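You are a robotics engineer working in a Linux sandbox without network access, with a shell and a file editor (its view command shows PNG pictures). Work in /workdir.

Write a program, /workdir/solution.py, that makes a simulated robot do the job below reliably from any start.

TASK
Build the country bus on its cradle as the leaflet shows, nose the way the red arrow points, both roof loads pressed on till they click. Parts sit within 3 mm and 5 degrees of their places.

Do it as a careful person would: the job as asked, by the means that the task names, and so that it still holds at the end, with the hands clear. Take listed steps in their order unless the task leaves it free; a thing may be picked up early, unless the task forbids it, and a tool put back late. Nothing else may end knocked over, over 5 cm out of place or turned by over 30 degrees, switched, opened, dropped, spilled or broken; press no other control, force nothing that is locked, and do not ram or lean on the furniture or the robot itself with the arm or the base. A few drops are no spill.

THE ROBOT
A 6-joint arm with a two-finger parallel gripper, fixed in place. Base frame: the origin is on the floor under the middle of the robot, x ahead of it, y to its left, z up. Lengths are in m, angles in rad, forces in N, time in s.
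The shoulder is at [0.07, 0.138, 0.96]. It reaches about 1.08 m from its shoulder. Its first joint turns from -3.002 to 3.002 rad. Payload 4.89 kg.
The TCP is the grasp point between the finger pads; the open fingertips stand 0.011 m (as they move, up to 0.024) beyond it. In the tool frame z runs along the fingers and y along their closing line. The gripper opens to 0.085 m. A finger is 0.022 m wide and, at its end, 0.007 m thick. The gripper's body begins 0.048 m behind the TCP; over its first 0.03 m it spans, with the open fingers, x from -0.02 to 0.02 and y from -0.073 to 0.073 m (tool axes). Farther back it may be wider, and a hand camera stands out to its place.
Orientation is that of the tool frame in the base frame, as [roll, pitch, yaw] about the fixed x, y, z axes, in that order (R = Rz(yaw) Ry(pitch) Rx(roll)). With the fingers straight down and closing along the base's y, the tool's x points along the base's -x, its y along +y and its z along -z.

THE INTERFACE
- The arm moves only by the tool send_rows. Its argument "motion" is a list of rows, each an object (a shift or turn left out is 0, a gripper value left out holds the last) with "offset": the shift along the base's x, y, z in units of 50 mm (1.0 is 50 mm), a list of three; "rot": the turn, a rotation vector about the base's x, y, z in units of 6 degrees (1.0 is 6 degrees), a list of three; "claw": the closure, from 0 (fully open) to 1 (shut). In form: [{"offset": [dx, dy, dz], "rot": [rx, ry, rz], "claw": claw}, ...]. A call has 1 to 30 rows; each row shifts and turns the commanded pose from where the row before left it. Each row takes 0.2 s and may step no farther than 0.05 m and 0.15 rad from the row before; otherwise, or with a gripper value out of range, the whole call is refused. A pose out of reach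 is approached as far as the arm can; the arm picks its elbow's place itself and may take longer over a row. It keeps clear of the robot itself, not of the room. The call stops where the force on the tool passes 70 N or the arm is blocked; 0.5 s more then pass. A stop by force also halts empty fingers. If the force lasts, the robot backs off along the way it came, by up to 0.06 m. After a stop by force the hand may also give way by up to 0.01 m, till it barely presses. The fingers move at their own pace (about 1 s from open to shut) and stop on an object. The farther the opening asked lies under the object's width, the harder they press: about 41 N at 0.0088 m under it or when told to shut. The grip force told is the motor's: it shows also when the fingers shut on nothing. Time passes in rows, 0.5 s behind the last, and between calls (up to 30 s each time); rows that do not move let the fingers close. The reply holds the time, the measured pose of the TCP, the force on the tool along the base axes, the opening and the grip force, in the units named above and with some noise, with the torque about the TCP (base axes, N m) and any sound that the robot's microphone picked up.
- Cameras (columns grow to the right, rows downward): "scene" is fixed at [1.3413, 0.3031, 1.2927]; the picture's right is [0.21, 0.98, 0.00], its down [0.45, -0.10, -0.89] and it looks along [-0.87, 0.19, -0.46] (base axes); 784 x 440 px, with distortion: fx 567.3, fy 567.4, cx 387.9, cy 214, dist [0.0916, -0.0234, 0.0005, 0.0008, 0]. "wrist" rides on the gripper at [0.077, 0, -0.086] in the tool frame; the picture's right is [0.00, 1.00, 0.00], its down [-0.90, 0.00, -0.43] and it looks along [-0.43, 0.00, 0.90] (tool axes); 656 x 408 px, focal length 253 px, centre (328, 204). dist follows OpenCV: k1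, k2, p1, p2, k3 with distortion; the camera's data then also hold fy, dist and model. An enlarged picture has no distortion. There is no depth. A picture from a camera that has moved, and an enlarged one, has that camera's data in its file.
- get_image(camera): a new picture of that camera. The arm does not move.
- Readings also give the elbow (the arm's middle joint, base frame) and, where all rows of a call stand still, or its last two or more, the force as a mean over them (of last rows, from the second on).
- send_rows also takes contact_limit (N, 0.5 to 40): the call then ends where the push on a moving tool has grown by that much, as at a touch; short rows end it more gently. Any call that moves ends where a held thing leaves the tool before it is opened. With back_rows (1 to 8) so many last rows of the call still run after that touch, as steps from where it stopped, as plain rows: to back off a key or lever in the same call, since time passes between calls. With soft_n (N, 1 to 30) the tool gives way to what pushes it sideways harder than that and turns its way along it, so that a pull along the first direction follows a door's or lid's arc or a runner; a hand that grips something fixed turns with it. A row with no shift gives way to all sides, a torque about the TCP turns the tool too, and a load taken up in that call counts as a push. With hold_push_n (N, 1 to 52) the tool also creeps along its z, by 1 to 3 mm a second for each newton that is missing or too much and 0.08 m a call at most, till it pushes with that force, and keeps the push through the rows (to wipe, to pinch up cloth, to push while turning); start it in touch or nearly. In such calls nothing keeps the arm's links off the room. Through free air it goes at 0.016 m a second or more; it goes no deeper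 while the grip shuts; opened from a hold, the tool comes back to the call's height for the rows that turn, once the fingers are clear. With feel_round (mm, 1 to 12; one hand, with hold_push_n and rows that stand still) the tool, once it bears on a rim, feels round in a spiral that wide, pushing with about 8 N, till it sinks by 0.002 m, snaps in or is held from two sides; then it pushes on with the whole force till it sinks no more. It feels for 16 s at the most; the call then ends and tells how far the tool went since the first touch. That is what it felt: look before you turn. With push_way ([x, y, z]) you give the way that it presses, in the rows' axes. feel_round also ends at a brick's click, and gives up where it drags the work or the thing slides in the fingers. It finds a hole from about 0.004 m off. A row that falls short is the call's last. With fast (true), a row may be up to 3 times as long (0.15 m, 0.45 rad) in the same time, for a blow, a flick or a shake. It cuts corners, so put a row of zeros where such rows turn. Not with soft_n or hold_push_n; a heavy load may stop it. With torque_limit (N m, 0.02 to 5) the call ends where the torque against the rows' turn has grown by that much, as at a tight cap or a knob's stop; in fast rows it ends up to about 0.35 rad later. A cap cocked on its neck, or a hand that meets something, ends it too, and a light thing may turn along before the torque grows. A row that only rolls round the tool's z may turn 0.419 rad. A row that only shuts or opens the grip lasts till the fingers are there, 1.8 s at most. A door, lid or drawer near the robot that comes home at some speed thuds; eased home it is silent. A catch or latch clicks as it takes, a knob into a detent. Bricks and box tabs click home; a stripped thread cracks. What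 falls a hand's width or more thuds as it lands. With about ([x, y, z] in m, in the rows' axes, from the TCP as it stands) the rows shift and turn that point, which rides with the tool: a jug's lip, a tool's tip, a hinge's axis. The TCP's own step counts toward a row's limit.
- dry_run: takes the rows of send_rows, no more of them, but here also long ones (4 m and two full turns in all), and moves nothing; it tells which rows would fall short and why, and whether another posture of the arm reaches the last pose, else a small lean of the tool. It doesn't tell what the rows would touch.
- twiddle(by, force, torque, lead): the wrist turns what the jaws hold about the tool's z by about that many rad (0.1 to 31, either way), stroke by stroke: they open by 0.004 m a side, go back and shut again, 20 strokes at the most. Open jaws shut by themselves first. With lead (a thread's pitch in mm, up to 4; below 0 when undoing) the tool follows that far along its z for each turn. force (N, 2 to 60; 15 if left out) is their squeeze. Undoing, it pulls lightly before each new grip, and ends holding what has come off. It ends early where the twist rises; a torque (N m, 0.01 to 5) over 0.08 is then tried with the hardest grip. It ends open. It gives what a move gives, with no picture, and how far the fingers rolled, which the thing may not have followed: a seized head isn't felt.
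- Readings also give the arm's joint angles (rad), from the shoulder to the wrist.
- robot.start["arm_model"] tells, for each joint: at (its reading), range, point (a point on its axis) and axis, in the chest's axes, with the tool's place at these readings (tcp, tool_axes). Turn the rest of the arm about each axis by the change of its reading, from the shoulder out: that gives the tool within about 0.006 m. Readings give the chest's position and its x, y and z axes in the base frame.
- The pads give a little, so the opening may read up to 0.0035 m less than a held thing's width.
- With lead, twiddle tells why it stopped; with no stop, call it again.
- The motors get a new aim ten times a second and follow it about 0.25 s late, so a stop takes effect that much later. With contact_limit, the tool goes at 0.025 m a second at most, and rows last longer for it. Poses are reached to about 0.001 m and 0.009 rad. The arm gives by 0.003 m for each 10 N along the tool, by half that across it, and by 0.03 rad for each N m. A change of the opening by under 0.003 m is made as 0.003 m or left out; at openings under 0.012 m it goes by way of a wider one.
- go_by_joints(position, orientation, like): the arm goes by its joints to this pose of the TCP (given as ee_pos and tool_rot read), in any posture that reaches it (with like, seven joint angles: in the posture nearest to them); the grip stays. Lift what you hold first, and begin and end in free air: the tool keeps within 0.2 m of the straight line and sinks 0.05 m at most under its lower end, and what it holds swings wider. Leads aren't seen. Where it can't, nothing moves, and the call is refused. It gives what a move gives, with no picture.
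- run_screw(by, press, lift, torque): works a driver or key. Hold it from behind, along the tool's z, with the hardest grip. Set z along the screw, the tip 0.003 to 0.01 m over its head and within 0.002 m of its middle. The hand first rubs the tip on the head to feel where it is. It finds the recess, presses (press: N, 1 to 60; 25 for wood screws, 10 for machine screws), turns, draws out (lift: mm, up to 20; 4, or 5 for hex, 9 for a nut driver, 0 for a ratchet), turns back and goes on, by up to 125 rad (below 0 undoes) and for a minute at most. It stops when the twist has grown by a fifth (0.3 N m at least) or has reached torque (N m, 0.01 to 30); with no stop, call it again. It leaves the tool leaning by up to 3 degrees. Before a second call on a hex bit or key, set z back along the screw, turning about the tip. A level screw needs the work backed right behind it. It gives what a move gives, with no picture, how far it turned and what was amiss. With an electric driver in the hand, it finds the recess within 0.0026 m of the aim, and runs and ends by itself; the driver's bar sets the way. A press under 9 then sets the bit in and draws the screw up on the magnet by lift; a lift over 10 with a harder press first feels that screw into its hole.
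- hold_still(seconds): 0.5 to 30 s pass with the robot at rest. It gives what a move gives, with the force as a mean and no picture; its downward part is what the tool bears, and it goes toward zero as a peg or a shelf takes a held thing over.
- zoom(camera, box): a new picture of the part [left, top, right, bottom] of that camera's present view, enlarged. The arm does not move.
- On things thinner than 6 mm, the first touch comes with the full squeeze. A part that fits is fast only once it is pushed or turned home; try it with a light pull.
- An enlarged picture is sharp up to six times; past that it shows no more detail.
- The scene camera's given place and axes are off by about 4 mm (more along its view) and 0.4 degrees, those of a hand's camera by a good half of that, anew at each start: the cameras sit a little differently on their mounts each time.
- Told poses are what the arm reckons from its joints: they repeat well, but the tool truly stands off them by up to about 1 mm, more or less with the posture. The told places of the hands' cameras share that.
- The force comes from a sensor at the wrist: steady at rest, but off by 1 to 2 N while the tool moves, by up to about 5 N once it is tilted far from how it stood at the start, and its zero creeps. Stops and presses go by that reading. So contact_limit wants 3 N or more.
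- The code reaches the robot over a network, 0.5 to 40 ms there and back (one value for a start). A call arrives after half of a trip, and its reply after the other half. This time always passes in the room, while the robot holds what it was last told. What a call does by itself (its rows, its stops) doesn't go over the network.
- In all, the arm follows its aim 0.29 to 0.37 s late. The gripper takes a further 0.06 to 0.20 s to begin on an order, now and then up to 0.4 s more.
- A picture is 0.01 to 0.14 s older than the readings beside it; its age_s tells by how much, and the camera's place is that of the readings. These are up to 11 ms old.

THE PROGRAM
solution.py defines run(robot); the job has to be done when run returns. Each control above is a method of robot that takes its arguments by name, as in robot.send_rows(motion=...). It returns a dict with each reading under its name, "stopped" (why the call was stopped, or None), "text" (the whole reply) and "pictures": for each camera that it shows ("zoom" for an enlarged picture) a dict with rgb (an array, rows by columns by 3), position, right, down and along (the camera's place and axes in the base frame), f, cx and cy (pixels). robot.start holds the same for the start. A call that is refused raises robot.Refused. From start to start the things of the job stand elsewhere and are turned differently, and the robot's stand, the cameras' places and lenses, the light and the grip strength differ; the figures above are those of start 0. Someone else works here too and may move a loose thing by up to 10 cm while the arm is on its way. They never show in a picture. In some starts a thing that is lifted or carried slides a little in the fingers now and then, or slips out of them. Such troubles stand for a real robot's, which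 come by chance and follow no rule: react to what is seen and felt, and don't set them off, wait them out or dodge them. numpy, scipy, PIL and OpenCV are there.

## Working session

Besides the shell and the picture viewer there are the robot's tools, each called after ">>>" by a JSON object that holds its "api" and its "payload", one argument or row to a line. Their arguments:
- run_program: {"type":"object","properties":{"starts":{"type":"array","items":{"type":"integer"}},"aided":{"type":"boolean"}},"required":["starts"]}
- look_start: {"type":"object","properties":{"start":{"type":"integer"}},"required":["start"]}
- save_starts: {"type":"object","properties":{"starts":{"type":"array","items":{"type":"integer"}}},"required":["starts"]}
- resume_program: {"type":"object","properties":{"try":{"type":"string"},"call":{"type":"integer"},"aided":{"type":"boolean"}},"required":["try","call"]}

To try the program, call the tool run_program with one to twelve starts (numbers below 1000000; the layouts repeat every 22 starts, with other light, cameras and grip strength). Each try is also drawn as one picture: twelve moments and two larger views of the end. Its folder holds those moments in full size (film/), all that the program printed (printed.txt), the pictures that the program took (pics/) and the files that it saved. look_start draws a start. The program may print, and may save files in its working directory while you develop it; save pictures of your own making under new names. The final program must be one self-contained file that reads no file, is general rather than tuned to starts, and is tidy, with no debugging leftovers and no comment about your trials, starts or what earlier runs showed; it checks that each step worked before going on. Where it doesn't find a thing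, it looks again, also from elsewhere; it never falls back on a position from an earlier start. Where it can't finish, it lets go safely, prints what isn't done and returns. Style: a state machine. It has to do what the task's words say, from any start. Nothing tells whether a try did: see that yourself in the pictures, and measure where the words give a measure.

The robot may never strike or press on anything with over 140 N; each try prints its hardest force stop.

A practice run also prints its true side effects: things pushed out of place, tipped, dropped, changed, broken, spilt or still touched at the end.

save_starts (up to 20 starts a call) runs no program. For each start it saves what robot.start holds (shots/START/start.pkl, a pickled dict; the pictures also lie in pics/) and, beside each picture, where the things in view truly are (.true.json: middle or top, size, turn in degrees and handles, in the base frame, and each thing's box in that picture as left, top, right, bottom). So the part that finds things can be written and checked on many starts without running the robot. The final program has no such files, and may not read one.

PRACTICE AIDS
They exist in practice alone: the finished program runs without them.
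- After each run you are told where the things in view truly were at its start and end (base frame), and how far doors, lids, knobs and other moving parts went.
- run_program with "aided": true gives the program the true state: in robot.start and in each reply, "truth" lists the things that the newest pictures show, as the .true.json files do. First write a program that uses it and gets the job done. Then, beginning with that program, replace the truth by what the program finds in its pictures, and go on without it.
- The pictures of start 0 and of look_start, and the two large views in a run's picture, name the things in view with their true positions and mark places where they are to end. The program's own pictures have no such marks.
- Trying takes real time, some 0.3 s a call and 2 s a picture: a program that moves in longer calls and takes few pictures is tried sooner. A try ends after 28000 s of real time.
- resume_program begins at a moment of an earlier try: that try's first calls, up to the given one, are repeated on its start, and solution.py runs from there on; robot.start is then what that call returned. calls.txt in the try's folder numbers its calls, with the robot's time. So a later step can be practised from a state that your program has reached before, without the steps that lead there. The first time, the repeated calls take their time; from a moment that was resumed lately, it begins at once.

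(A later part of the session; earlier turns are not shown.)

```bash
cd /workdir; cat > tmp/tr.py <<'E'
import json,collections
T=collections.defaultdict(list)
for s in list(range(24))+[33,34]:
    th={}
    for c in ('scene','wrist'):
        for t in json.load(open(f'shots/{s}/pics/000_{c}.true.json'))['things']:
            th[(t['name'],tuple(t['centre']))]=t
    for t in th.values(): T[t['name']].append((s,t))
for n,l in T.items():
    print(n,len(l), l[0][1]['size'])
    if len(l)>15: print('  '+'; '.join(f"{s}:{t['centre'][0]:.2f},{t['centre'][1]:.2f},{t['centre'][2]:.3f} y{t['yaw']:.0f}"+(f" T{t['tilt']}" if t['tilt'] else '') for s,t in l if n not in('bus bench',) or t['tilt']))
E
python3 tmp/tr.py
cat > solution.py <<'E'
import numpy as np, cv2
def run(robot):
    for i,b in enumerate([[120,80,400,290],[130,95,260,175],[230,85,360,170],[150,160,280,240],[260,140,390,230],[170,200,300,285],[270,180,400,260]]):
        r=robot.zoom(camera='scene',box=b)
        print({k:(v if k!='rgb' else v.shape) for k,v in r['pictures']['zoom'].items()})
    print(r['text'])
    print([a for a in dir(robot) if not a.startswith('_')])
E
```

```text
bus chassis 26 [0.23, 0.035, 0.038]
  0:0.41,0.34,0.759 y-145; 1:0.30,0.48,0.759 y-1; 2:0.43,0.37,0.759 y16; 3:0.37,0.38,0.759 y-127; 4:0.41,0.47,0.759 y60; 5:0.39,0.47,0.759 y3; 6:0.19,0.39,0.759 y96; 7:0.33,0.42,0.759 y1; 8:0.34,0.63,0.759 y5; 9:0.44,0.45,0.759 y-179; 10:0.47,0.37,0.759 y-92; 11:0.46,0.15,0.759 y39; 12:0.69,-0.33,0.759 y94; 13:0.33,0.57,0.759 y-3; 14:0.30,0.51,0.759 y-164; 15:0.23,0.35,0.759 y-38; 16:0.45,0.47,0.759 y170; 17:0.39,0.47,0.759 y2; 18:0.21,0.57,0.759 y-41; 19:0.36,0.51,0.759 y-2; 20:0.31,0.46,0.759 y1; 21:0.35,0.56,0.759 y178; 22:0.41,0.34,0.759 y-145; 23:0.30,0.48,0.759 y-1; 33:0.46,0.15,0.759 y39; 34:0.69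,-0.33,0.759 y94
wheel set 52 [0.039, 0.058, 0.039]
  0:0.19,0.64,0.760 y-131; 0:0.17,0.38,0.760 y163; 1:0.15,0.36,0.760 y-104; 1:0.28,0.36,0.760 y161; 2:0.38,0.66,0.760 y-110; 2:0.29,0.70,0.760 y37; 3:0.04,0.59,0.760 y133; 3:0.18,0.73,0.760 y-6; 4:0.26,0.48,0.760 y116; 4:0.60,0.56,0.760 y165; 5:0.24,0.38,0.760 y-177; 5:0.38,0.35,0.760 y141; 6:0.27,0.39,0.760 y79; 6:0.06,0.50,0.760 y88; 7:0.02,0.41,0.760 y-31; 7:0.19,0.53,0.760 y37; 8:0.32,0.49,0.760 y-32; 8:-0.03,0.69,0.760 y-70; 9:0.10,0.48,0.760 y-88; 9:0.17,0.56,0.760 y-91; 10:0.09,0.53,0.760 y149; 10:0.37,0.36,0.760 y125; 11:0.40,0.19,0.760 y142; 11:0.64,0.06,0.760 y36; 12:0.42,-0.38,0.760 y-107; 12:0.38,-0.29,0.760 y-48; 13:0.06,0.47,0.760 y-178; 13:0.08,0.58,0.760 y-58; 14:0.18,0.79,0.760 y-66; 14:-0.10,0.51,0.760 y79; 15:0.10,0.56,0.760 y-114; 15:0.12,0.69,0.760 y176; 16:0.22,0.67,0.760 y133; 16:0.38,0.34,0.760 y43; 17:0.34,0.34,0.760 y12; 17:0.07,0.59,0.760 y-175; 18:0.06,0.49,0.760 y-65; 18:0.18,0.46,0.760 y29; 19:0.21,0.45,0.760 y65; 19:0.16,0.73,0.760 y-90; 20:0.11,0.47,0.760 y126; 20:0.02,0.46,0.760 y-17; 21:0.44,0.78,0.760 y154; 21:0.38,0.45,0.760 y-156; 22:0.19,0.64,0.760 y-131; 22:0.17,0.38,0.760 y163; 23:0.15,0.36,0.760 y-104; 23:0.28,0.36,0.760 y161; 33:0.40,0.19,0.760 y142; 33:0.64,0.06,0.760 y36; 34:0.42,-0.38,0.760 y-107; 34:0.38,-0.29,0.760 y-48
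bus bumper 26 [0.026, 0.056, 0.014]
  0:0.41,0.68,0.747 y-158; 1:0.18,0.70,0.747 y26; 2:0.27,0.44,0.747 y16; 3:0.07,0.50,0.747 y51; 4:0.19,0.68,0.747 y56; 5:0.00,0.50,0.747 y118; 6:0.05,0.43,0.747 y76; 7:0.03,0.76,0.747 y14; 8:0.07,0.61,0.747 y-100; 9:0.28,0.39,0.747 y-101; 10:0.20,0.37,0.747 y-170; 11:0.35,0.41,0.747 y124; 12:0.65,0.04,0.747 y-106; 13:0.25,0.47,0.747 y-157; 14:0.04,0.54,0.747 y-87; 15:0.34,0.69,0.747 y-68; 16:0.41,0.68,0.747 y41; 17:0.17,0.59,0.747 y135; 18:0.22,0.73,0.747 y-32; 19:0.23,0.73,0.747 y16; 20:0.30,0.69,0.747 y85; 21:0.07,0.74,0.747 y167; 22:0.41,0.68,0.747 y-158; 23:0.18,0.70,0.747 y26; 33:0.35,0.41,0.747 y124; 34:0.65,0.04,0.747 y-106
bus bonnet 26 [0.054, 0.058, 0.028]
  0:0.03,0.41,0.754 y-157; 1:0.01,0.39,0.754 y-132; 2:0.12,0.65,0.754 y113; 3:0.24,0.40,0.754 y167; 4:0.05,0.59,0.754 y-8; 5:0.16,0.45,0.754 y84; 6:0.25,0.76,0.754 y-17; 7:0.29,0.30,0.754 y168; 8:0.12,0.51,0.754 y87; 9:0.05,0.38,0.754 y126; 10:0.28,0.51,0.754 y88; 11:0.70,0.37,0.754 y157; 12:0.38,-0.03,0.754 y-67; 13:0.09,0.78,0.754 y15; 14:0.14,0.50,0.754 y176; 15:0.39,0.38,0.754 y-129; 16:0.26,0.46,0.754 y92; 17:0.17,0.39,0.754 y-146; 18:0.01,0.81,0.754 y94; 19:0.12,0.55,0.754 y173; 20:0.18,0.35,0.754 y-77; 21:0.18,0.75,0.754 y-171; 22:0.03,0.41,0.754 y-157; 23:0.01,0.39,0.754 y-132; 33:0.70,0.37,0.754 y157; 34:0.38,-0.03,0.754 y-67
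bus body 26 [0.178, 0.058, 0.03]
  0:0.75,0.70,0.755 y-117; 1:0.64,0.71,0.755 y-179; 2:0.78,0.51,0.755 y84; 3:0.73,0.50,0.755 y-151; 4:0.81,0.56,0.755 y-103; 5:0.68,0.41,0.755 y119; 6:0.69,0.49,0.755 y68; 7:0.80,0.47,0.755 y93; 8:0.72,0.59,0.755 y78; 9:0.72,0.75,0.755 y-84; 10:0.86,0.52,0.755 y-89; 11:0.95,-0.14,0.755 y38; 12:0.58,-0.75,0.755 y-162; 13:0.76,0.68,0.755 y-80; 14:0.68,0.79,0.755 y54; 15:0.79,0.55,0.755 y90; 16:0.85,0.46,0.755 y-83; 17:0.80,0.61,0.755 y-96; 18:0.57,0.22,0.755 y45; 19:0.73,0.81,0.755 y-58; 20:0.69,0.32,0.755 y83; 21:0.79,0.65,0.755 y73; 22:0.75,0.70,0.755 y-117; 23:0.64,0.71,0.755 y-179; 33:0.95,-0.14,0.755 y38; 34:0.58,-0.75,0.755 y-162
bus bench 78 [0.022, 0.046, 0.042]
  
windscreen panel 26 [0.012, 0.046, 0.068]
  0:0.57,0.56,0.780 y0; 1:0.52,0.56,0.780 y0; 2:0.57,0.56,0.780 y0; 3:0.52,0.61,0.780 y0; 4:0.62,0.67,0.780 y0; 5:0.57,0.56,0.780 y0; 6:0.47,0.61,0.780 y0; 7:0.57,0.56,0.780 y0; 8:0.47,0.71,0.780 y0; 9:0.57,0.56,0.780 y0; 10:0.67,0.56,0.780 y0; 11:0.84,0.03,0.780 y-45; 12:0.56,-0.52,0.780 y-90; 13:0.52,0.67,0.780 y0; 14:0.47,0.67,0.780 y0; 15:0.57,0.56,0.780 y0; 16:0.62,0.56,0.780 y0; 17:0.57,0.56,0.780 y0; 18:0.49,0.45,0.780 y-45; 19:0.52,0.61,0.780 y0; 20:0.52,0.56,0.780 y0; 21:0.57,0.67,0.780 y0; 22:0.57,0.56,0.780 y0; 23:0.52,0.56,0.780 y0; 33:0.84,0.03,0.780 y-45; 34:0.56,-0.52,0.780 y-90
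tail board 26 [0.029, 0.046, 0.068]
  0:0.47,0.69,0.774 y142; 1:0.66,0.35,0.774 y128; 2:0.61,0.48,0.774 y92; 3:0.57,0.47,0.774 y-155; 4:0.67,0.41,0.774 y128; 5:0.40,0.70,0.774 y-32; 6:0.45,0.73,0.774 y77; 7:0.68,0.46,0.774 y121; 8:0.62,0.49,0.774 y-21; 9:0.63,0.72,0.774 y-76; 10:0.53,0.36,0.774 y-156; 11:0.85,0.22,0.774 y-8; 12:0.65,-0.53,0.774 y-45; 13:0.61,0.78,0.774 y-51; 14:0.45,0.79,0.774 y123; 15:0.53,0.67,0.774 y-166; 16:0.67,0.30,0.774 y6; 17:0.57,0.37,0.774 y115; 18:0.36,0.21,0.774 y113; 19:0.54,0.53,0.774 y152; 20:0.56,0.45,0.774 y99; 21:0.67,0.78,0.774 y-148; 22:0.47,0.69,0.774 y142; 23:0.66,0.35,0.774 y128; 33:0.85,0.22,0.774 y-8; 34:0.65,-0.53,0.774 y-45
spare wheel 26 [0.012, 0.031, 0.031]
  0:0.62,0.37,0.755 y57; 1:0.59,0.47,0.755 y176; 2:0.68,0.49,0.746 y-30 T90; 3:0.64,0.70,0.755 y-162; 4:0.62,0.73,0.755 y-126; 5:0.49,0.72,0.756 y177 T53; 6:0.36,0.78,0.755 y-116; 7:0.61,0.49,0.755 y157; 8:0.37,0.85,0.755 y-11; 9:0.78,0.50,0.755 y-147; 10:0.82,0.64,0.755 y11; 11:0.93,0.12,0.755 y-18; 12:0.83,-0.63,0.755 y10; 13:0.62,0.84,0.755 y-31; 14:0.66,0.50,0.755 y-144; 15:0.42,0.64,0.755 y-84; 16:0.58,0.59,0.756 y90 T58; 17:0.68,0.78,0.755 y-50; 18:0.44,0.62,0.755 y99; 19:0.48,0.74,0.755 y45; 20:0.73,0.59,0.755 y-148; 21:0.56,0.78,0.755 y84; 22:0.62,0.37,0.755 y57; 23:0.59,0.47,0.755 y176; 33:0.93,0.12,0.755 y-18; 34:0.83,-0.63,0.755 y10
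bus roof 26 [0.188, 0.058, 0.026]
  0:0.09,0.53,0.753 y10; 1:0.04,0.62,0.753 y-91; 2:0.07,0.44,0.753 y-92; 3:0.06,0.77,0.753 y-74; 4:0.15,0.88,0.753 y-95; 5:0.12,0.60,0.753 y-103; 6:0.03,0.67,0.753 y-35; 7:0.16,0.65,0.753 y14; 8:0.02,0.83,0.753 y173; 9:0.05,0.67,0.753 y-72; 10:0.19,0.64,0.753 y87; 11:0.54,0.47,0.753 y-128; 12:0.67,-0.10,0.753 y128; 13:-0.01,0.74,0.753 y88; 14:0.02,0.70,0.753 y130; 15:0.18,0.60,0.753 y87; 16:0.10,0.59,0.753 y-88; 17:0.12,0.77,0.753 y91; 18:0.19,0.87,0.753 y60; 19:0.03,0.70,0.753 y102; 20:0.06,0.74,0.753 y-73; 21:0.08,0.53,0.753 y102; 22:0.08,0.53,0.753 y10; 23:0.04,0.62,0.753 y-91; 33:0.54,0.47,0.753 y-128; 34:0.67,-0.10,0.753 y128
toy milk churn 26 [0.026, 0.026, 0.035]
  0:0.59,0.45,0.753 y57 T90; 1:0.38,0.71,0.753 y-157 T90; 2:0.52,0.47,0.753 y131 T90; 3:0.27,0.74,0.753 y-21 T90; 4:0.52,0.46,0.753 y-80 T90; 5:0.50,0.33,0.753 y53 T90; 6:0.28,0.51,0.753 y-59 T90; 7:0.56,0.63,0.753 y91 T90; 8:0.24,0.85,0.753 y-24 T90; 9:0.43,0.72,0.753 y63 T90; 10:0.63,0.45,0.753 y-20 T90; 11:0.65,-0.04,0.753 y177 T90; 12:0.41,-0.66,0.753 y19 T90; 13:0.50,0.79,0.753 y51 T90; 14:0.56,0.84,0.753 y121 T90; 15:0.45,0.69,0.753 y-121 T90; 16:0.67,0.66,0.753 y-80 T90; 17:0.64,0.35,0.753 y80 T90; 18:0.45,0.18,0.753 y-55 T90; 19:0.55,0.42,0.753 y147 T90; 20:0.32,0.35,0.753 y49 T90; 21:0.32,0.77,0.753 y44 T90; 22:0.59,0.45,0.753 y57 T90; 23:0.38,0.71,0.753 y-157 T90; 33:0.65,-0.04,0.753 y177 T90; 34:0.41,-0.66,0.753 y19 T90
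toy coffee sack 26 [0.036, 0.036, 0.034]
  0:0.56,0.67,0.757 y-145; 1:0.57,0.40,0.757 y-78; 2:0.78,0.65,0.757 y-94; 3:0.69,0.74,0.757 y-111; 4:0.75,0.79,0.757 y168; 5:0.76,0.61,0.757 y-135; 6:0.39,0.55,0.757 y60; 7:0.59,0.36,0.757 y-136; 8:0.61,0.84,0.757 y148; 9:0.68,0.51,0.757 y-66; 10:0.72,0.38,0.757 y2; 11:0.77,0.25,0.757 y111; 12:0.71,-0.53,0.757 y1; 13:0.50,0.57,0.757 y-72; 14:0.33,0.79,0.757 y51; 15:0.66,0.41,0.757 y-70; 16:0.83,0.68,0.757 y-142; 17:0.52,0.69,0.757 y54; 18:0.41,0.41,0.757 y98; 19:0.75,0.61,0.757 y121; 20:0.41,0.69,0.757 y-42; 21:0.62,0.47,0.757 y37; 22:0.56,0.67,0.757 y-145; 23:0.57,0.40,0.757 y-78; 33:0.77,0.25,0.757 y111; 34:0.71,-0.53,0.757 y1
baluster 12 [0.013, 0.013, 0.04]
leaflet 2 [0.42, 0.193, 0.265]
```

>>> {"api": "run_program", "payload": {
  "starts": [8]
}}

```text
start 8: the program ran to its end; ended at 0 s after 7 calls; force stops 0; side effects: none; picture: runs/004_start8/film.png
truly, at the start (base frame, m): bus chassis middle [0.338, 0.63, 0.759], turned 5.0 degrees; wheel set middle [0.319, 0.489, 0.76], turned -32.0 degrees; wheel set middle [-0.034, 0.687, 0.76], turned -70.0 degrees; bus bumper middle [0.071, 0.607, 0.747], turned -100.0 degrees; bus bonnet middle [0.121, 0.511, 0.754], turned 87.0 degrees; bus body middle [0.721, 0.595, 0.755], turned 78.0 degrees; bus bench middle [0.55, 0.828, 0.761], turned -180.0 degrees; bus bench middle [0.512, 0.595, 0.761], turned -177.0 degrees; bus bench middle [0.586, 0.613, 0.761], turned 66.0 degrees; windscreen panel middle [0.473, 0.715, 0.78], turned 0.0 degrees; tail board middle [0.619, 0.489, 0.774], turned -21.0 degrees; spare wheel middle [0.37, 0.85, 0.755], turned -11.0 degrees; bus roof middle [0.019, 0.831, 0.753], turned 173.0 degrees; toy milk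 churn middle [0.244, 0.855, 0.753], turned -24.0 degrees; toy coffee sack middle [0.614, 0.844, 0.757], turned 148.0 degrees
truly, at the end (base frame, m): bus chassis middle [0.338, 0.63, 0.759], turned 5.0 degrees; wheel set middle [0.319, 0.489, 0.76], turned -32.0 degrees; wheel set middle [-0.034, 0.687, 0.76], turned -70.0 degrees; bus bumper middle [0.071, 0.607, 0.747], turned -100.0 degrees; bus bonnet middle [0.121, 0.511, 0.754], turned 87.0 degrees; bus body middle [0.721, 0.595, 0.755], turned 78.0 degrees; bus bench middle [0.55, 0.828, 0.761], turned -180.0 degrees; bus bench middle [0.512, 0.595, 0.761], turned -177.0 degrees; bus bench middle [0.586, 0.613, 0.761], turned 66.0 degrees; windscreen panel middle [0.473, 0.715, 0.78], turned 0.0 degrees; tail board middle [0.619, 0.489, 0.774], turned -21.0 degrees; spare wheel middle [0.37, 0.85, 0.755], turned -11.0 degrees; bus roof middle [0.019, 0.831, 0.753], turned 173.0 degrees; toy milk churn middle [0.244, 0.855, 0.753], turned -24.0 degrees; toy coffee sack middle [0.614, 0.844, 0.757], turned 148.0 degrees
{'position': array([-0.3225,  0.0514,  1.2207]), 'right': array([ 0.728 , -0.6856,  0.    ]), 'down': array([-0.2599, -0.276 , -0.9253]), 'along': array([ 0.6344,  0.6736, -0.3791]), 'f': 1255.0, 'cx': 658.3, 'cy': 282.6, 'age_s': 0.051, 'rgb': (443, 784, 3)}
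{'position': array([-0.3225,  0.0514,  1.2207]), 'right': array([ 0.728 , -0.6856,  0.    ]), 'down': array([-0.2599, -0.276 , -0.9253]), 'along': array([ 0.6344,  0.6736, -0.3791]), 'f': 3295.7, 'cx': 1451.6, 'cy': 657.1, 'age_s': 0.048, 'rgb': (443, 784, 3)}
{'position': array([-0.3225,  0.0514,  1.2207]), 'right': array([ 0.728 , -0.6856,  0.    ]), 'down': array([-0.2599, -0.276 , -0.9253]), 'along': array([ 0.6344,  0.6736, -0.3791]), 'f': 3099.8, 'cx': 875.2, 'cy': 672.0, 'age_s': 0.035, 'rgb': (443, 784, 3)}
{'position': array([-0.3225,  0.0514,  1.2207]), 'right': array([ 0.728 , -0.6856,  0.    ]), 'down': array([-0.2599, -0.276 , -0.9253]), 'along': array([ 0.6344,  0.6736, -0.3791]), 'f': 3295.7, 'cx': 1344.5, 'cy': 299.1, 'age_s': 0.055, 'rgb': (443, 784, 3)}
{'position': array([-0.3225,  0.0514,  1.2207]), 'right': array([ 0.728 , -0.6856,  0.    ]), 'down': array([-0.2599, -0.276 , -0.9253]), 'along': array([ 0.6344,  0.6736, -0.3791]), 'f': 2923.2, 'cx': 701.0, 'cy': 364.3, 'age_s': 0.042, 'rgb': (443, 784, 3)}
{'position': array([-0.3225,  0.0514,  1.2207]), 'right': array([ 0.728 , -0.6856,  0.    ]), 'down': array([-0.2599, -0.276 , -0.9253]), 'along': array([ 0.6344,  0.6736, -0.3791]), 'f': 3099.8, 'cx': 1185.2, 'cy': 73.0, 'age_s': 0.039, 'rgb': (443, 784, 3)}
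{'position': array([-0.3225,  0.0514,  1.2207]), 'right': array([ 0.728 , -0.6856,  0.    ]), 'down': array([-0.2599, -0.276 , -0.9253]), 'along': array([ 0.6344,  0.6736, -0.3791]), 'f': 3285.7, 'cx': 684.4, 'cy': 188.3, 'age_s': 0.025, 'rgb': (443, 784, 3)}
5.55 times; it has an f, cx and cy of its own
['Refused', 'start']
```

```bash
cd /workdir; ls -R runs/004_start8; cat runs/004_start8/calls.txt
```

```text
runs/004_start8:
calls.txt
film
film.png
pics
printed.txt
solution.py

runs/004_start8/film:
00_0s.png
01_0s.png
02_0s.png
03_0s.png
04_0s.png
05_0s.png
06_0s.png
07_0s.png
08_0s.png
09_0s.png
10_0s.png
11_0s.png

runs/004_start8/pics:
000_scene.json
000_scene.png
000_wrist.json
000_wrist.png
001_zoom.json
001_zoom.png
002_zoom.json
002_zoom.png
003_zoom.json
003_zoom.png
004_zoom.json
004_zoom.png
005_zoom.json
005_zoom.png
006_zoom.json
006_zoom.png
007_zoom.json
007_zoom.png
1 0.0 s zoom
2 0.1 s zoom
3 0.1 s zoom
4 0.1 s zoom
5 0.1 s zoom
6 0.2 s zoom
7 0.2 s zoom
```

View /workdir/runs/004_start8/film.png

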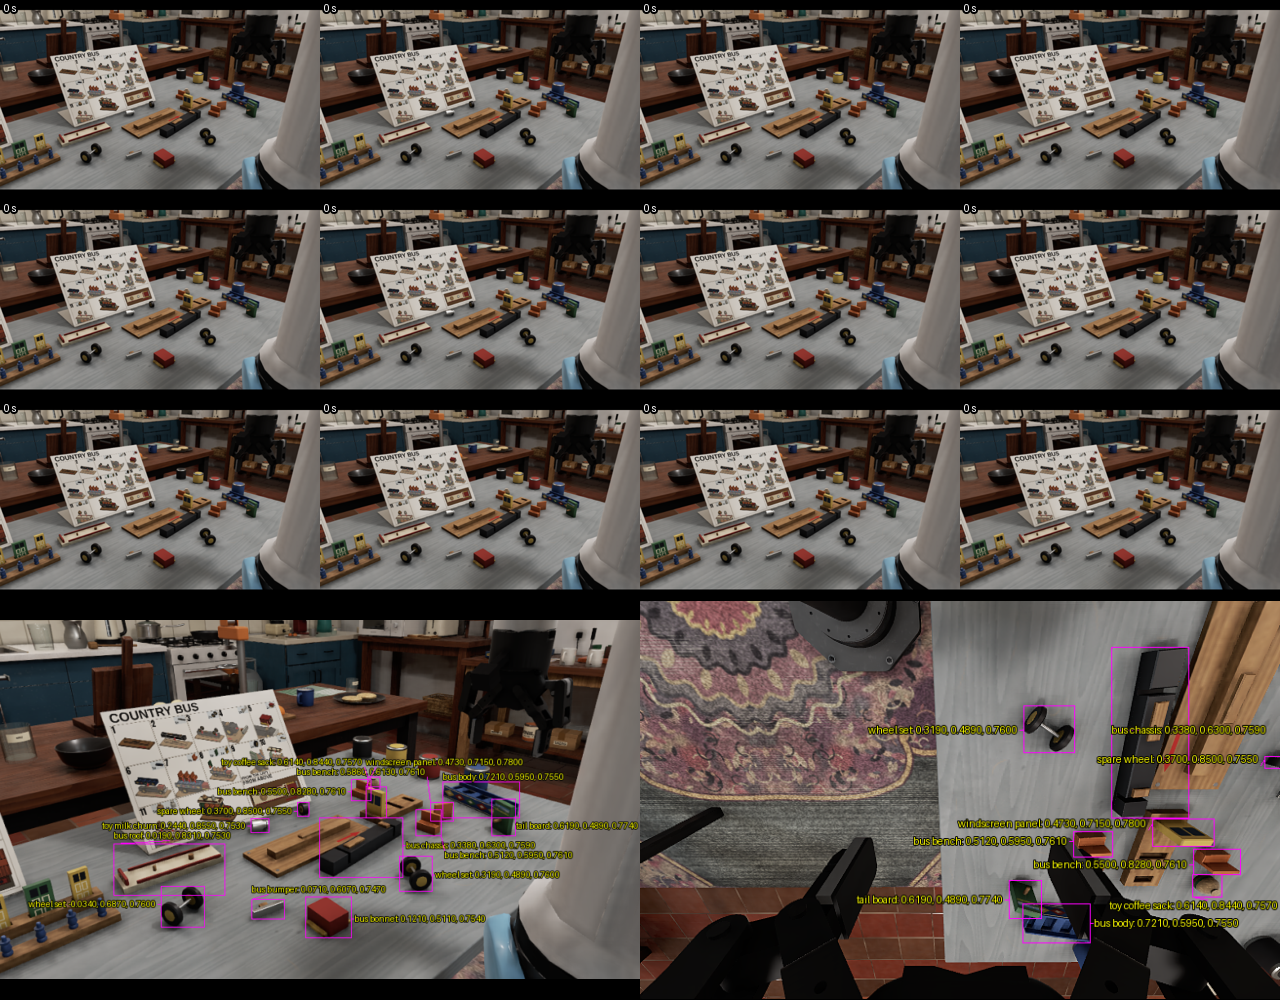

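```bash
cd /workdir; python3 -c "
import cv2,numpy as np
I=[cv2.imread(f'runs/004_start8/pics/00{i}_zoom.png') for i in range(2,8)]
cv2.imwrite('tmp/a.png',np.vstack([np.hstack(I[i:i+2]) for i in (0,2,4)]))"
```

```text
(no output)
```

View /workdir/tmp/a.png

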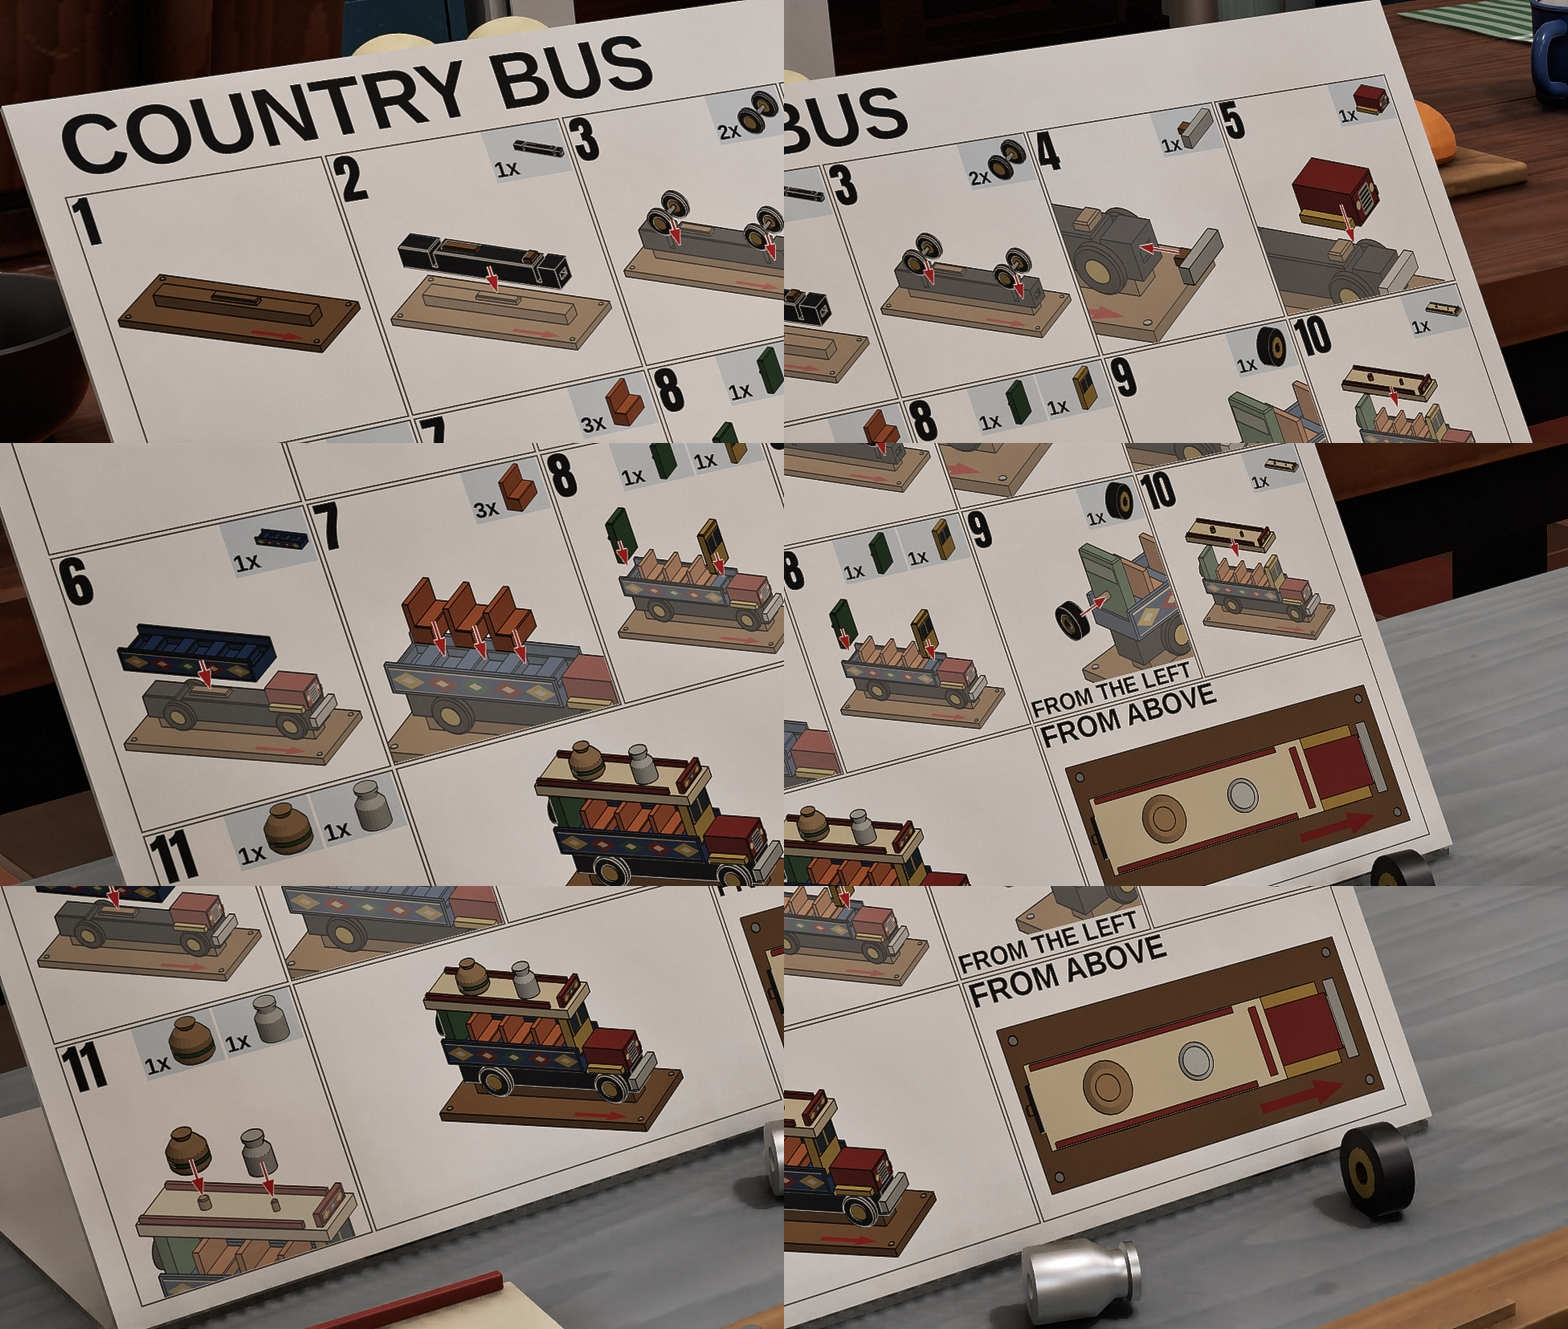

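```bash
cd /workdir; cat > dev.py <<'E'
import numpy as np, cv2, pickle, time
from scipy.spatial.transform import Rotation as Ro
def Rz(a): return Ro.from_euler('z',a).as_matrix()
def Ry(a): return Ro.from_euler('y',a).as_matrix()
def Rx(a): return Ro.from_euler('x',a).as_matrix()
DOWN=np.diag([-1.,1,-1])
CP=np.array([0.077,0,-0.086]); CA=np.array([-0.43,0,0.903])
class A:
    def __init__(s,robot):
        s.r=robot; s.up(robot.start); s.shots=[]
    def up(s,d):
        s.d=d; s.p=np.array(d['ee_pos']); s.R=Ro.from_euler('xyz',d['tool_rot']).as_matrix(); s.q=np.array(d['joint angles']); return d
    def go(s,p,R=None,claw=None,step=0.045,**kw):
        R=s.R if R is None else R
        dp=np.array(p)-s.p; rv=Ro.from_matrix(R@s.R.T).as_rotvec()
        n=int(max(1,np.ceil(np.linalg.norm(dp)/step),np.ceil(np.linalg.norm(rv)/0.14)))
        row={'offset':list(dp/n/0.05),'rot':list(rv/n/np.radians(6))}
        if claw is not None: row['claw']=claw
        while n>0:
            d=s.up(s.r.send_rows(motion=[row]*min(n,30),**kw)); n-=30
            if d['stopped']: print('STOP',d['stopped']); break
        return d
    def view(s,target,yaw,pitch,dist):
        # pitch: lean of the tool about its y; yaw: 0 = tool x along -x
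        R=Rz(yaw)@Ry(pitch)@DOWN
        return np.array(target)-R@(CP+CA*dist),R
    def zoom(s,target,half,tag,cam='wrist',d0=None):
        if cam=='wrist':
            pos=s.p+s.R@CP; ri=s.R[:,1]; al=s.R@CA; dn=np.cross(al,ri); f,cx,cy,W,H=253.3,328,204,656,408
        else:
            c=s.r.start['pictures']['scene'] if d0 is None else d0; pos=c['position'];ri=c['right'];dn=c['down'];al=c['along'];f,cx,cy,W,H=c['f'],c['cx'],c['cy'],784,440
        v=np.array(target)-pos; z=v@al; u=cx+f*(v@ri)/z; w=cy+f*(v@dn)/z; h=f*half/z
        box=[int(max(0,u-h*W/H)),int(max(0,w-h)),int(min(W,u+h*W/H)),int(min(H,w+h))]
        d=s.r.zoom(camera=cam,box=box); pic=d['pictures']['zoom']; pic['tag']=tag; pic['ee']=(s.p.copy(),s.R.copy()); pic['truth']=d.get('truth'); s.shots.append(pic); return d
    def save(s,n): pickle.dump(s.shots,open(n,'wb'))
E
cat > solution.py <<'E'
import sys,os; sys.path.insert(0,'/workdir')
print(os.getcwd(), os.listdir('.'))
from dev import *
def run(robot):
    a=A(robot); print(robot.start.keys()); print(robot.start['truth'])
    t=time.time()
    d=a.go([0.3,0.5,1.0],DOWN); print(d['text'],d.keys(),list(d['pictures']),time.time()-t)
    for i in range(3):
        t=time.time();d=a.go([0.3,0.5,1.0],DOWN); print(d['ee_pos'],d['tool_rot'],d['time_s'],time.time()-t)
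    t=time.time();d=robot.send_rows(motion=[{'offset':[1,0,0]}]*3); print(d['ee_pos'],d['tool_rot'],d['time_s'],time.time()-t)
    t=time.time();d=robot.send_rows(motion=[{'offset':[0,0,0]}]*1); print(d['ee_pos'],d['tool_rot'],d['time_s'],time.time()-t)
    t=time.time();d=robot.hold_still(seconds=1); print(d['text'],time.time()-t)
    t=time.time();d=robot.get_image(camera='wrist'); print(d['text'],d.keys(),time.time()-t)
    t=time.time();d=robot.zoom(camera='wrist',box=[200,100,400,220]); print(d['text'],d.keys(),time.time()-t)
    t=time.time();d=robot.zoom(camera='wrist',box=[200.5,100,300,220]); print(d['text'],d['pictures']['zoom']['rgb'].shape,time.time()-t)
    print(robot.dry_run(motion=[{'offset':[20,0,0]}]))
    a.save('x.pkl')
E
```

```text
(no output)
```

>>> {"api": "run_program", "payload": {
  "starts": [3],
  "aided": true
}}

```text
start 3: the program ran to its end; ended at 10 s after 11 calls; force stops 0; side effects: none; picture: runs/005_start3/film.png
truly, at the start (base frame, m): bus chassis middle [0.371, 0.377, 0.759], turned -127.0 degrees; wheel set middle [0.038, 0.595, 0.76], turned 133.0 degrees; wheel set middle [0.182, 0.735, 0.76], turned -6.0 degrees; bus bumper middle [0.074, 0.503, 0.747], turned 51.0 degrees; bus bonnet middle [0.239, 0.401, 0.754], turned 167.0 degrees; bus body middle [0.726, 0.501, 0.755], turned -151.0 degrees; bus bench middle [0.536, 0.73, 0.761], turned -152.0 degrees; bus bench middle [0.511, 0.541, 0.761], turned -139.0 degrees; bus bench middle [0.352, 0.741, 0.761], turned -134.0 degrees; windscreen panel middle [0.523, 0.615, 0.78], turned 0.0 degrees; tail board middle [0.574, 0.469, 0.774], turned -155.0 degrees; spare wheel middle [0.636, 0.701, 0.755], turned -162.0 degrees; bus roof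 middle [0.056, 0.768, 0.753], turned -74.0 degrees; toy milk churn middle [0.266, 0.742, 0.753], turned -21.0 degrees; toy coffee sack middle [0.69, 0.742, 0.757], turned -111.0 degrees; baluster middle [-0.082, 0.66, 0.765], turned 0.0 degrees
truly, at the end (base frame, m): bus chassis middle [0.371, 0.377, 0.759], turned -127.0 degrees; wheel set middle [0.038, 0.595, 0.76], turned 133.0 degrees; wheel set middle [0.182, 0.735, 0.76], turned -6.0 degrees; bus bumper middle [0.074, 0.503, 0.747], turned 51.0 degrees; bus bonnet middle [0.239, 0.401, 0.754], turned 167.0 degrees; bus body middle [0.726, 0.501, 0.755], turned -151.0 degrees; bus bench middle [0.536, 0.73, 0.761], turned -152.0 degrees; bus bench middle [0.511, 0.541, 0.761], turned -139.0 degrees; bus bench middle [0.352, 0.741, 0.761], turned -134.0 degrees; windscreen panel middle [0.523, 0.615, 0.78], turned 0.0 degrees; tail board middle [0.574, 0.469, 0.774], turned -155.0 degrees; spare wheel middle [0.636, 0.701, 0.755], turned -162.0 degrees; bus roof middle [0.056, 0.768, 0.753], turned -74.0 degrees; toy milk churn middle [0.266, 0.742, 0.753], turned -21.0 degrees; toy coffee sack middle [0.69, 0.742, 0.757], turned -111.0 degrees; leaflet middle [0.411, 0.915, 0.873], turned -4.0 degrees
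ture reaches the last pose from here)', 'would fall short': 'row 1 (row 1: joint 3 at its end (1 is at the shoulder); short by 0.665 m and 0.0 rad; no clear posture reaches the last pose from here)', 'truth': [{'name': 'bus chassis', 'centre': [0.371, 0.377, 0.759], 'size': [0.23, 0.035, 0.038], 'yaw': -127.0, 'tilt': 0, 'foot_top_z': [0.74, 0.778]}, {'name': 'wheel set', 'centre': [0.038, 0.595, 0.76], 'size': [0.039, 0.058, 0.039], 'yaw': 133.0, 'tilt': 0, 'foot_top_z': [0.74, 0.779]}, {'name': 'wheel set', 'centre': [0.182, 0.735, 0.76], 'size': [0.039, 0.058, 0.039], 'yaw': -6.0, 'tilt': 0, 'foot_top_z': [0.74, 0.779]}, {'name': 'bus bumper', 'centre': [0.074, 0.503, 0.747], 'size': [0.026, 0.056, 0.014], 'yaw': 51.0, 'tilt': 0, 'foot_top_z': [0.74, 0.754]}, {'name': 'bus bonnet', 'centre': [0.239, 0.401, 0.754], 'size': [0.054, 0.058, 0.028], 'yaw': 167.0, 'tilt': 0, 'foot_top_z': [0.74, 0.768]}, {'name': 'bus body', 'centre': [0.726, 0.501, 0.755], 'size': [0.178, 0.058, 0.03], 'yaw': -151.0, 'tilt': 0, 'foot_top_z': [0.74, 0.77]}, {'name': 'bus bench', 'centre': [0.536, 0.73, 0.761], 'size': [0.022, 0.046, 0.042], 'yaw': -152.0, 'tilt': 0, 'foot_top_z': [0.74, 0.782]}, {'name': 'bus bench', 'centre': [0.511, 0.541, 0.761], 'size': [0.022, 0.046, 0.042], 'yaw': -139.0, 'tilt': 0, 'foot_top_z': [0.74, 0.782]}, {'name': 'bus bench', 'centre': [0.352, 0.741, 0.761], 'size': [0.022, 0.046, 0.042], 'yaw': -134.0, 'tilt': 0, 'foot_top_z': [0.74, 0.782]}, {'name': 'windscreen panel', 'centre': [0.523, 0.615, 0.78], 'size': [0.012, 0.046, 0.068], 'yaw': 0.0, 'tilt': 0, 'foot_top_z': [0.746, 0.814]}, {'name': 'tail board', 'centre': [0.574, 0.469, 0.774], 'size': [0.029, 0.046, 0.068], 'yaw': -155.0, 'tilt': 0, 'foot_top_z': [0.74, 0.808]}, {'name': 'spare wheel', 'centre':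 [0.636, 0.701, 0.755], 'size': [0.012, 0.031, 0.031], 'yaw': -162.0, 'tilt': 0, 'foot_top_z': [0.74, 0.771]}, {'name': 'bus roof', 'centre': [0.056, 0.768, 0.753], 'size': [0.188, 0.058, 0.026], 'yaw': -74.0, 'tilt': 0, 'foot_top_z': [0.74, 0.766]}, {'name': 'toy milk churn', 'centre': [0.266, 0.742, 0.753], 'size': [0.026, 0.026, 0.035], 'yaw': -21.0, 'tilt': 90, 'foot_top_z': [0.74, 0.766]}, {'name': 'toy coffee sack', 'centre': [0.69, 0.742, 0.757], 'size': [0.036, 0.036, 0.034], 'yaw': -111.0, 'tilt': 0, 'foot_top_z': [0.74, 0.774]}, {'name': 'leaflet', 'centre': [0.411, 0.915, 0.873], 'size': [0.42, 0.193, 0.265], 'yaw': -4.0, 'tilt': 0, 'foot_top_z': [0.74, 1.005]}], 'pictures': {}}
```

```bash
cd /workdir; cut -c1-700 runs/005_start3/printed.txt; ls -R runs/005_start3 | head -60
```

```text
/workdir/runs/005_start3 ['.link', 'solution.py', 'printed.txt', 'pics']
dict_keys(['stopped', 'text', 'time_s', 'ee_pos', 'tool_rot', 'ft_force', 'wrist_torque', 'grip_width', 'gripper_force', 'joint angles', 'elbow', 'chest position', 'chest axes', 'truth', 'pictures', 'arm_model'])
[{'name': 'bus chassis', 'centre': [0.371, 0.377, 0.759], 'size': [0.23, 0.035, 0.038], 'yaw': -127.0, 'tilt': 0, 'foot_top_z': [0.74, 0.778]}, {'name': 'wheel set', 'centre': [0.038, 0.595, 0.76], 'size': [0.039, 0.058, 0.039], 'yaw': 133.0, 'tilt': 0, 'foot_top_z': [0.74, 0.779]}, {'name': 'wheel set', 'centre': [0.182, 0.735, 0.76], 'size': [0.039, 0.058, 0.039], 'yaw': -6.0, 'tilt': 0, 'foot_top_z': [0.74, 0.779]}, {'name': 'bus bumper', 'centre': [0.074, 0.503, 0.747], 'size': [0.026, 0.056, 0.014], 'yaw': 51.0, 'tilt': 0, 'foot_top_z': [0.74, 0.754]}, {'name': 'bus bonnet', 'centre': [0.239, 0.401, 0.754], 'size': [0.054, 0.058, 0.028], 'yaw': 167.0, 'tilt': 0, 'foot_top_z': [0.74, 0.7
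time_s: 1.5
ee_pos: [0.3003, 0.4997, 1.0002]
tool_rot: [-3.141, -0.004, 3.141]
ft_force: [-0.1, 0.1, 0.1]
wrist_torque: [-0.02, -0.02, 0.0]
grip_width: 0.0851
gripper_force: 0.1
joint angles: [0.878, 0.168, 0.0, 1.759, 1.925, 1.567, 0.876]
elbow: [0.1001, 0.0591, 1.3791]
joints allow a turn about the tool's z of: [2.094, -3.84]
chest position: [-0.0, -0.0, 0.96]
chest axes: [[1.0, -0.0001, 0.0], [0.0001, 1.0, 0.0], [0.0, 0.0, 1.0]] dict_keys(['stopped', 'text', 'time_s', 'ee_pos', 'tool_rot', 'ft_force', 'wrist_torque', 'grip_width', 'gripper_force', 'joint angles', 'elbow', "joints allow a turn about the tool's z of", 'chest position', 'chest axes', 'truth', 'pictures']) [] 0.9518423080444336
[0.2999, 0.5002, 1.0004] [-3.141, 0.0, 3.141] 2.4 0.5434219837188721
[0.3, 0.5006, 0.999] [-3.141, -0.002, 3.141] 3.2 0.5497658252716064
[0.2996, 0.4998, 1.0003] [-3.14, 0.007, -3.141] 4.1 0.5501706600189209
[0.4492, 0.5001, 1.0004] [-3.14, 0.007, -3.141] 6.2 1.3234155178070068
[0.4502, 0.4998, 1.0005] [-3.14, 0.007, -3.141] 8.0 1.3521039485931396
time_s: 9.5
ee_pos: [0.4503, 0.4998, 1.0005]
tool_rot: [-3.14, 0.007, -3.141]
ft_force: [0.0, 0.2, 0.5]
mean force: [0.0, 0.36, 0.42]
wrist_torque: [-0.04, 0.01, 0.0]
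grip_width: 0.0851
gripper_force: 0.1
joint angles: [0.698, 0.349, 0.0, 1.527, 1.88, 1.578, 0.696]
elbow: [0.1669, 0.0989, 1.3589]
chest position: [-0.0001, -0.0, 0.96]
chest axes: [[1.0, 0.0, 0.0], [0.0, 1.0, 0.0], [0.0, 0.0, 1.0]] 0.8492274284362793
taken dict_keys(['stopped', 'text', 'taken', 'truth', 'pictures']) 0.44559550285339355
3.28 times; it has an f, cx and cy of its own dict_keys(['stopped', 'text', '3.28 times; it has an f, cx and cy of its own', 'truth', 'pictures']) 0.35164523124694824
3.40 times; it has an f, cx and cy of its own (408, 656, 3) 0.30055665969848633
{'stopped': None, 'text': 'would fall short: row 1 (row 1: joint 3 at its end (1 is at the shoulder); short by 0.665 m and 0.0 rad; no clear posture reaches the last pose from here)', 'would fall short': 'row 1 (row 1: joint 3 at its end (1 is at the shoulder); short by 0.665 m and 0.0 rad; no clear posture reaches the last pose from here)', 'truth': [{'name': 'bus chassis', 'centre': [0.371, 0.377, 0.759], 'size': [0.23, 0.035, 0.038], 'yaw': -127.0, 'tilt': 0, 'foot_top_z': [0.74, 0.778]}, {'name': 'wheel set', 'centre': [0.038, 0.595, 0.76], 'size': [0.039, 0.058, 0.039], 'yaw': 133.0, 'tilt': 0, 'foot_top_z': [0.74, 0.779]}, {'name': 'wheel set', 'centre': [0.182, 0.735, 0.76], 'size': [
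runs/005_start3:
calls.txt
film
film.png
pics
printed.txt
solution.py
x.pkl

runs/005_start3/film:
00_0s.png
01_0s.png
02_0s.png
03_6s.png
04_6s.png
05_6s.png
06_6s.png
07_6s.png
08_6s.png
09_10s.png
10_10s.png
11_10s.png

runs/005_start3/pics:
000_scene.json
000_scene.png
000_wrist.json
000_wrist.png
009_wrist.json
009_wrist.png
010_zoom.json
010_zoom.png
011_zoom.json
011_zoom.png
```

```bash
cd /workdir; cat > solution.py <<'E'
import sys,os; sys.path.insert(0,'/workdir')
from dev import *
def run(robot):
    a=A(robot)
    T=robot.start['truth']
    ws=[t for t in T if t['name']=='windscreen panel'][0]['centre']
    T=[t for t in T if t['name'] not in('baluster','leaflet')]
    T.append({'name':'cradle','centre':[ws[0]-0.21,ws[1]+0.01,0.755],'size':[0.27,0.1,0.02],'yaw':0})
    T.append({'name':'rack','centre':[ws[0]+0.06,ws[1],0.755],'size':[0.18,0.06,0.02],'yaw':0})
    cur=0.
    a.go([0.35,0.5,1.0],DOWN)
    for i,t in enumerate(T):
        c=np.array(t['centre']); half=max(0.035,0.42*max(t['size']))+0.004
        dist=0.22 if max(t['size'])<0.1 else 0.27
        a.zoom(c,half,(t['name'],i,'scene'),'scene')
        q1=np.arctan2(c[1],c[0]-0.06)-0.2
        views=[]
        for k in range(4):
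            y=np.radians(t['yaw']+25+90*k); y=(y-q1+np.pi)%(2*np.pi)-np.pi+q1
            if abs(y-q1)>2.8: continue
            views.append((y,-0.5))
        views.sort()
        if abs(views[-1][0]-cur)<abs(views[0][0]-cur): views.reverse()
        views.insert(1,(views[1][0]-np.radians(25),0.444))
        for y,pt in views:
            p,R=a.view(c,y,pt,dist+(0.04 if pt>0 else 0))
            cam=p+R@CP; back=p-R[:,2]*0.3
            if cam[1]>ws[1]+0.2 or back[1]>ws[1]+0.3 or np.hypot(back[0]-0.06,back[1])<0.33: continue
            n=int(abs(y-cur)/2)+1
            p0=a.p.copy()
            for j in range(1,n+1):
                pp=p0+(p-p0)*j/n
                a.go(pp+[0,0,0.03],Rz(cur+(y-cur)*j/n)@DOWN)
            cur=y
            d=a.go(p,R)
            print(t['name'],round(y,2),pt,np.round(a.p-p,4),np.round(Ro.from_matrix(a.R@R.T).as_rotvec(),4))
            a.zoom(c,half,(t['name'],i,y,pt))
    a.save('x.pkl')
E
```

```text
(no output)
```

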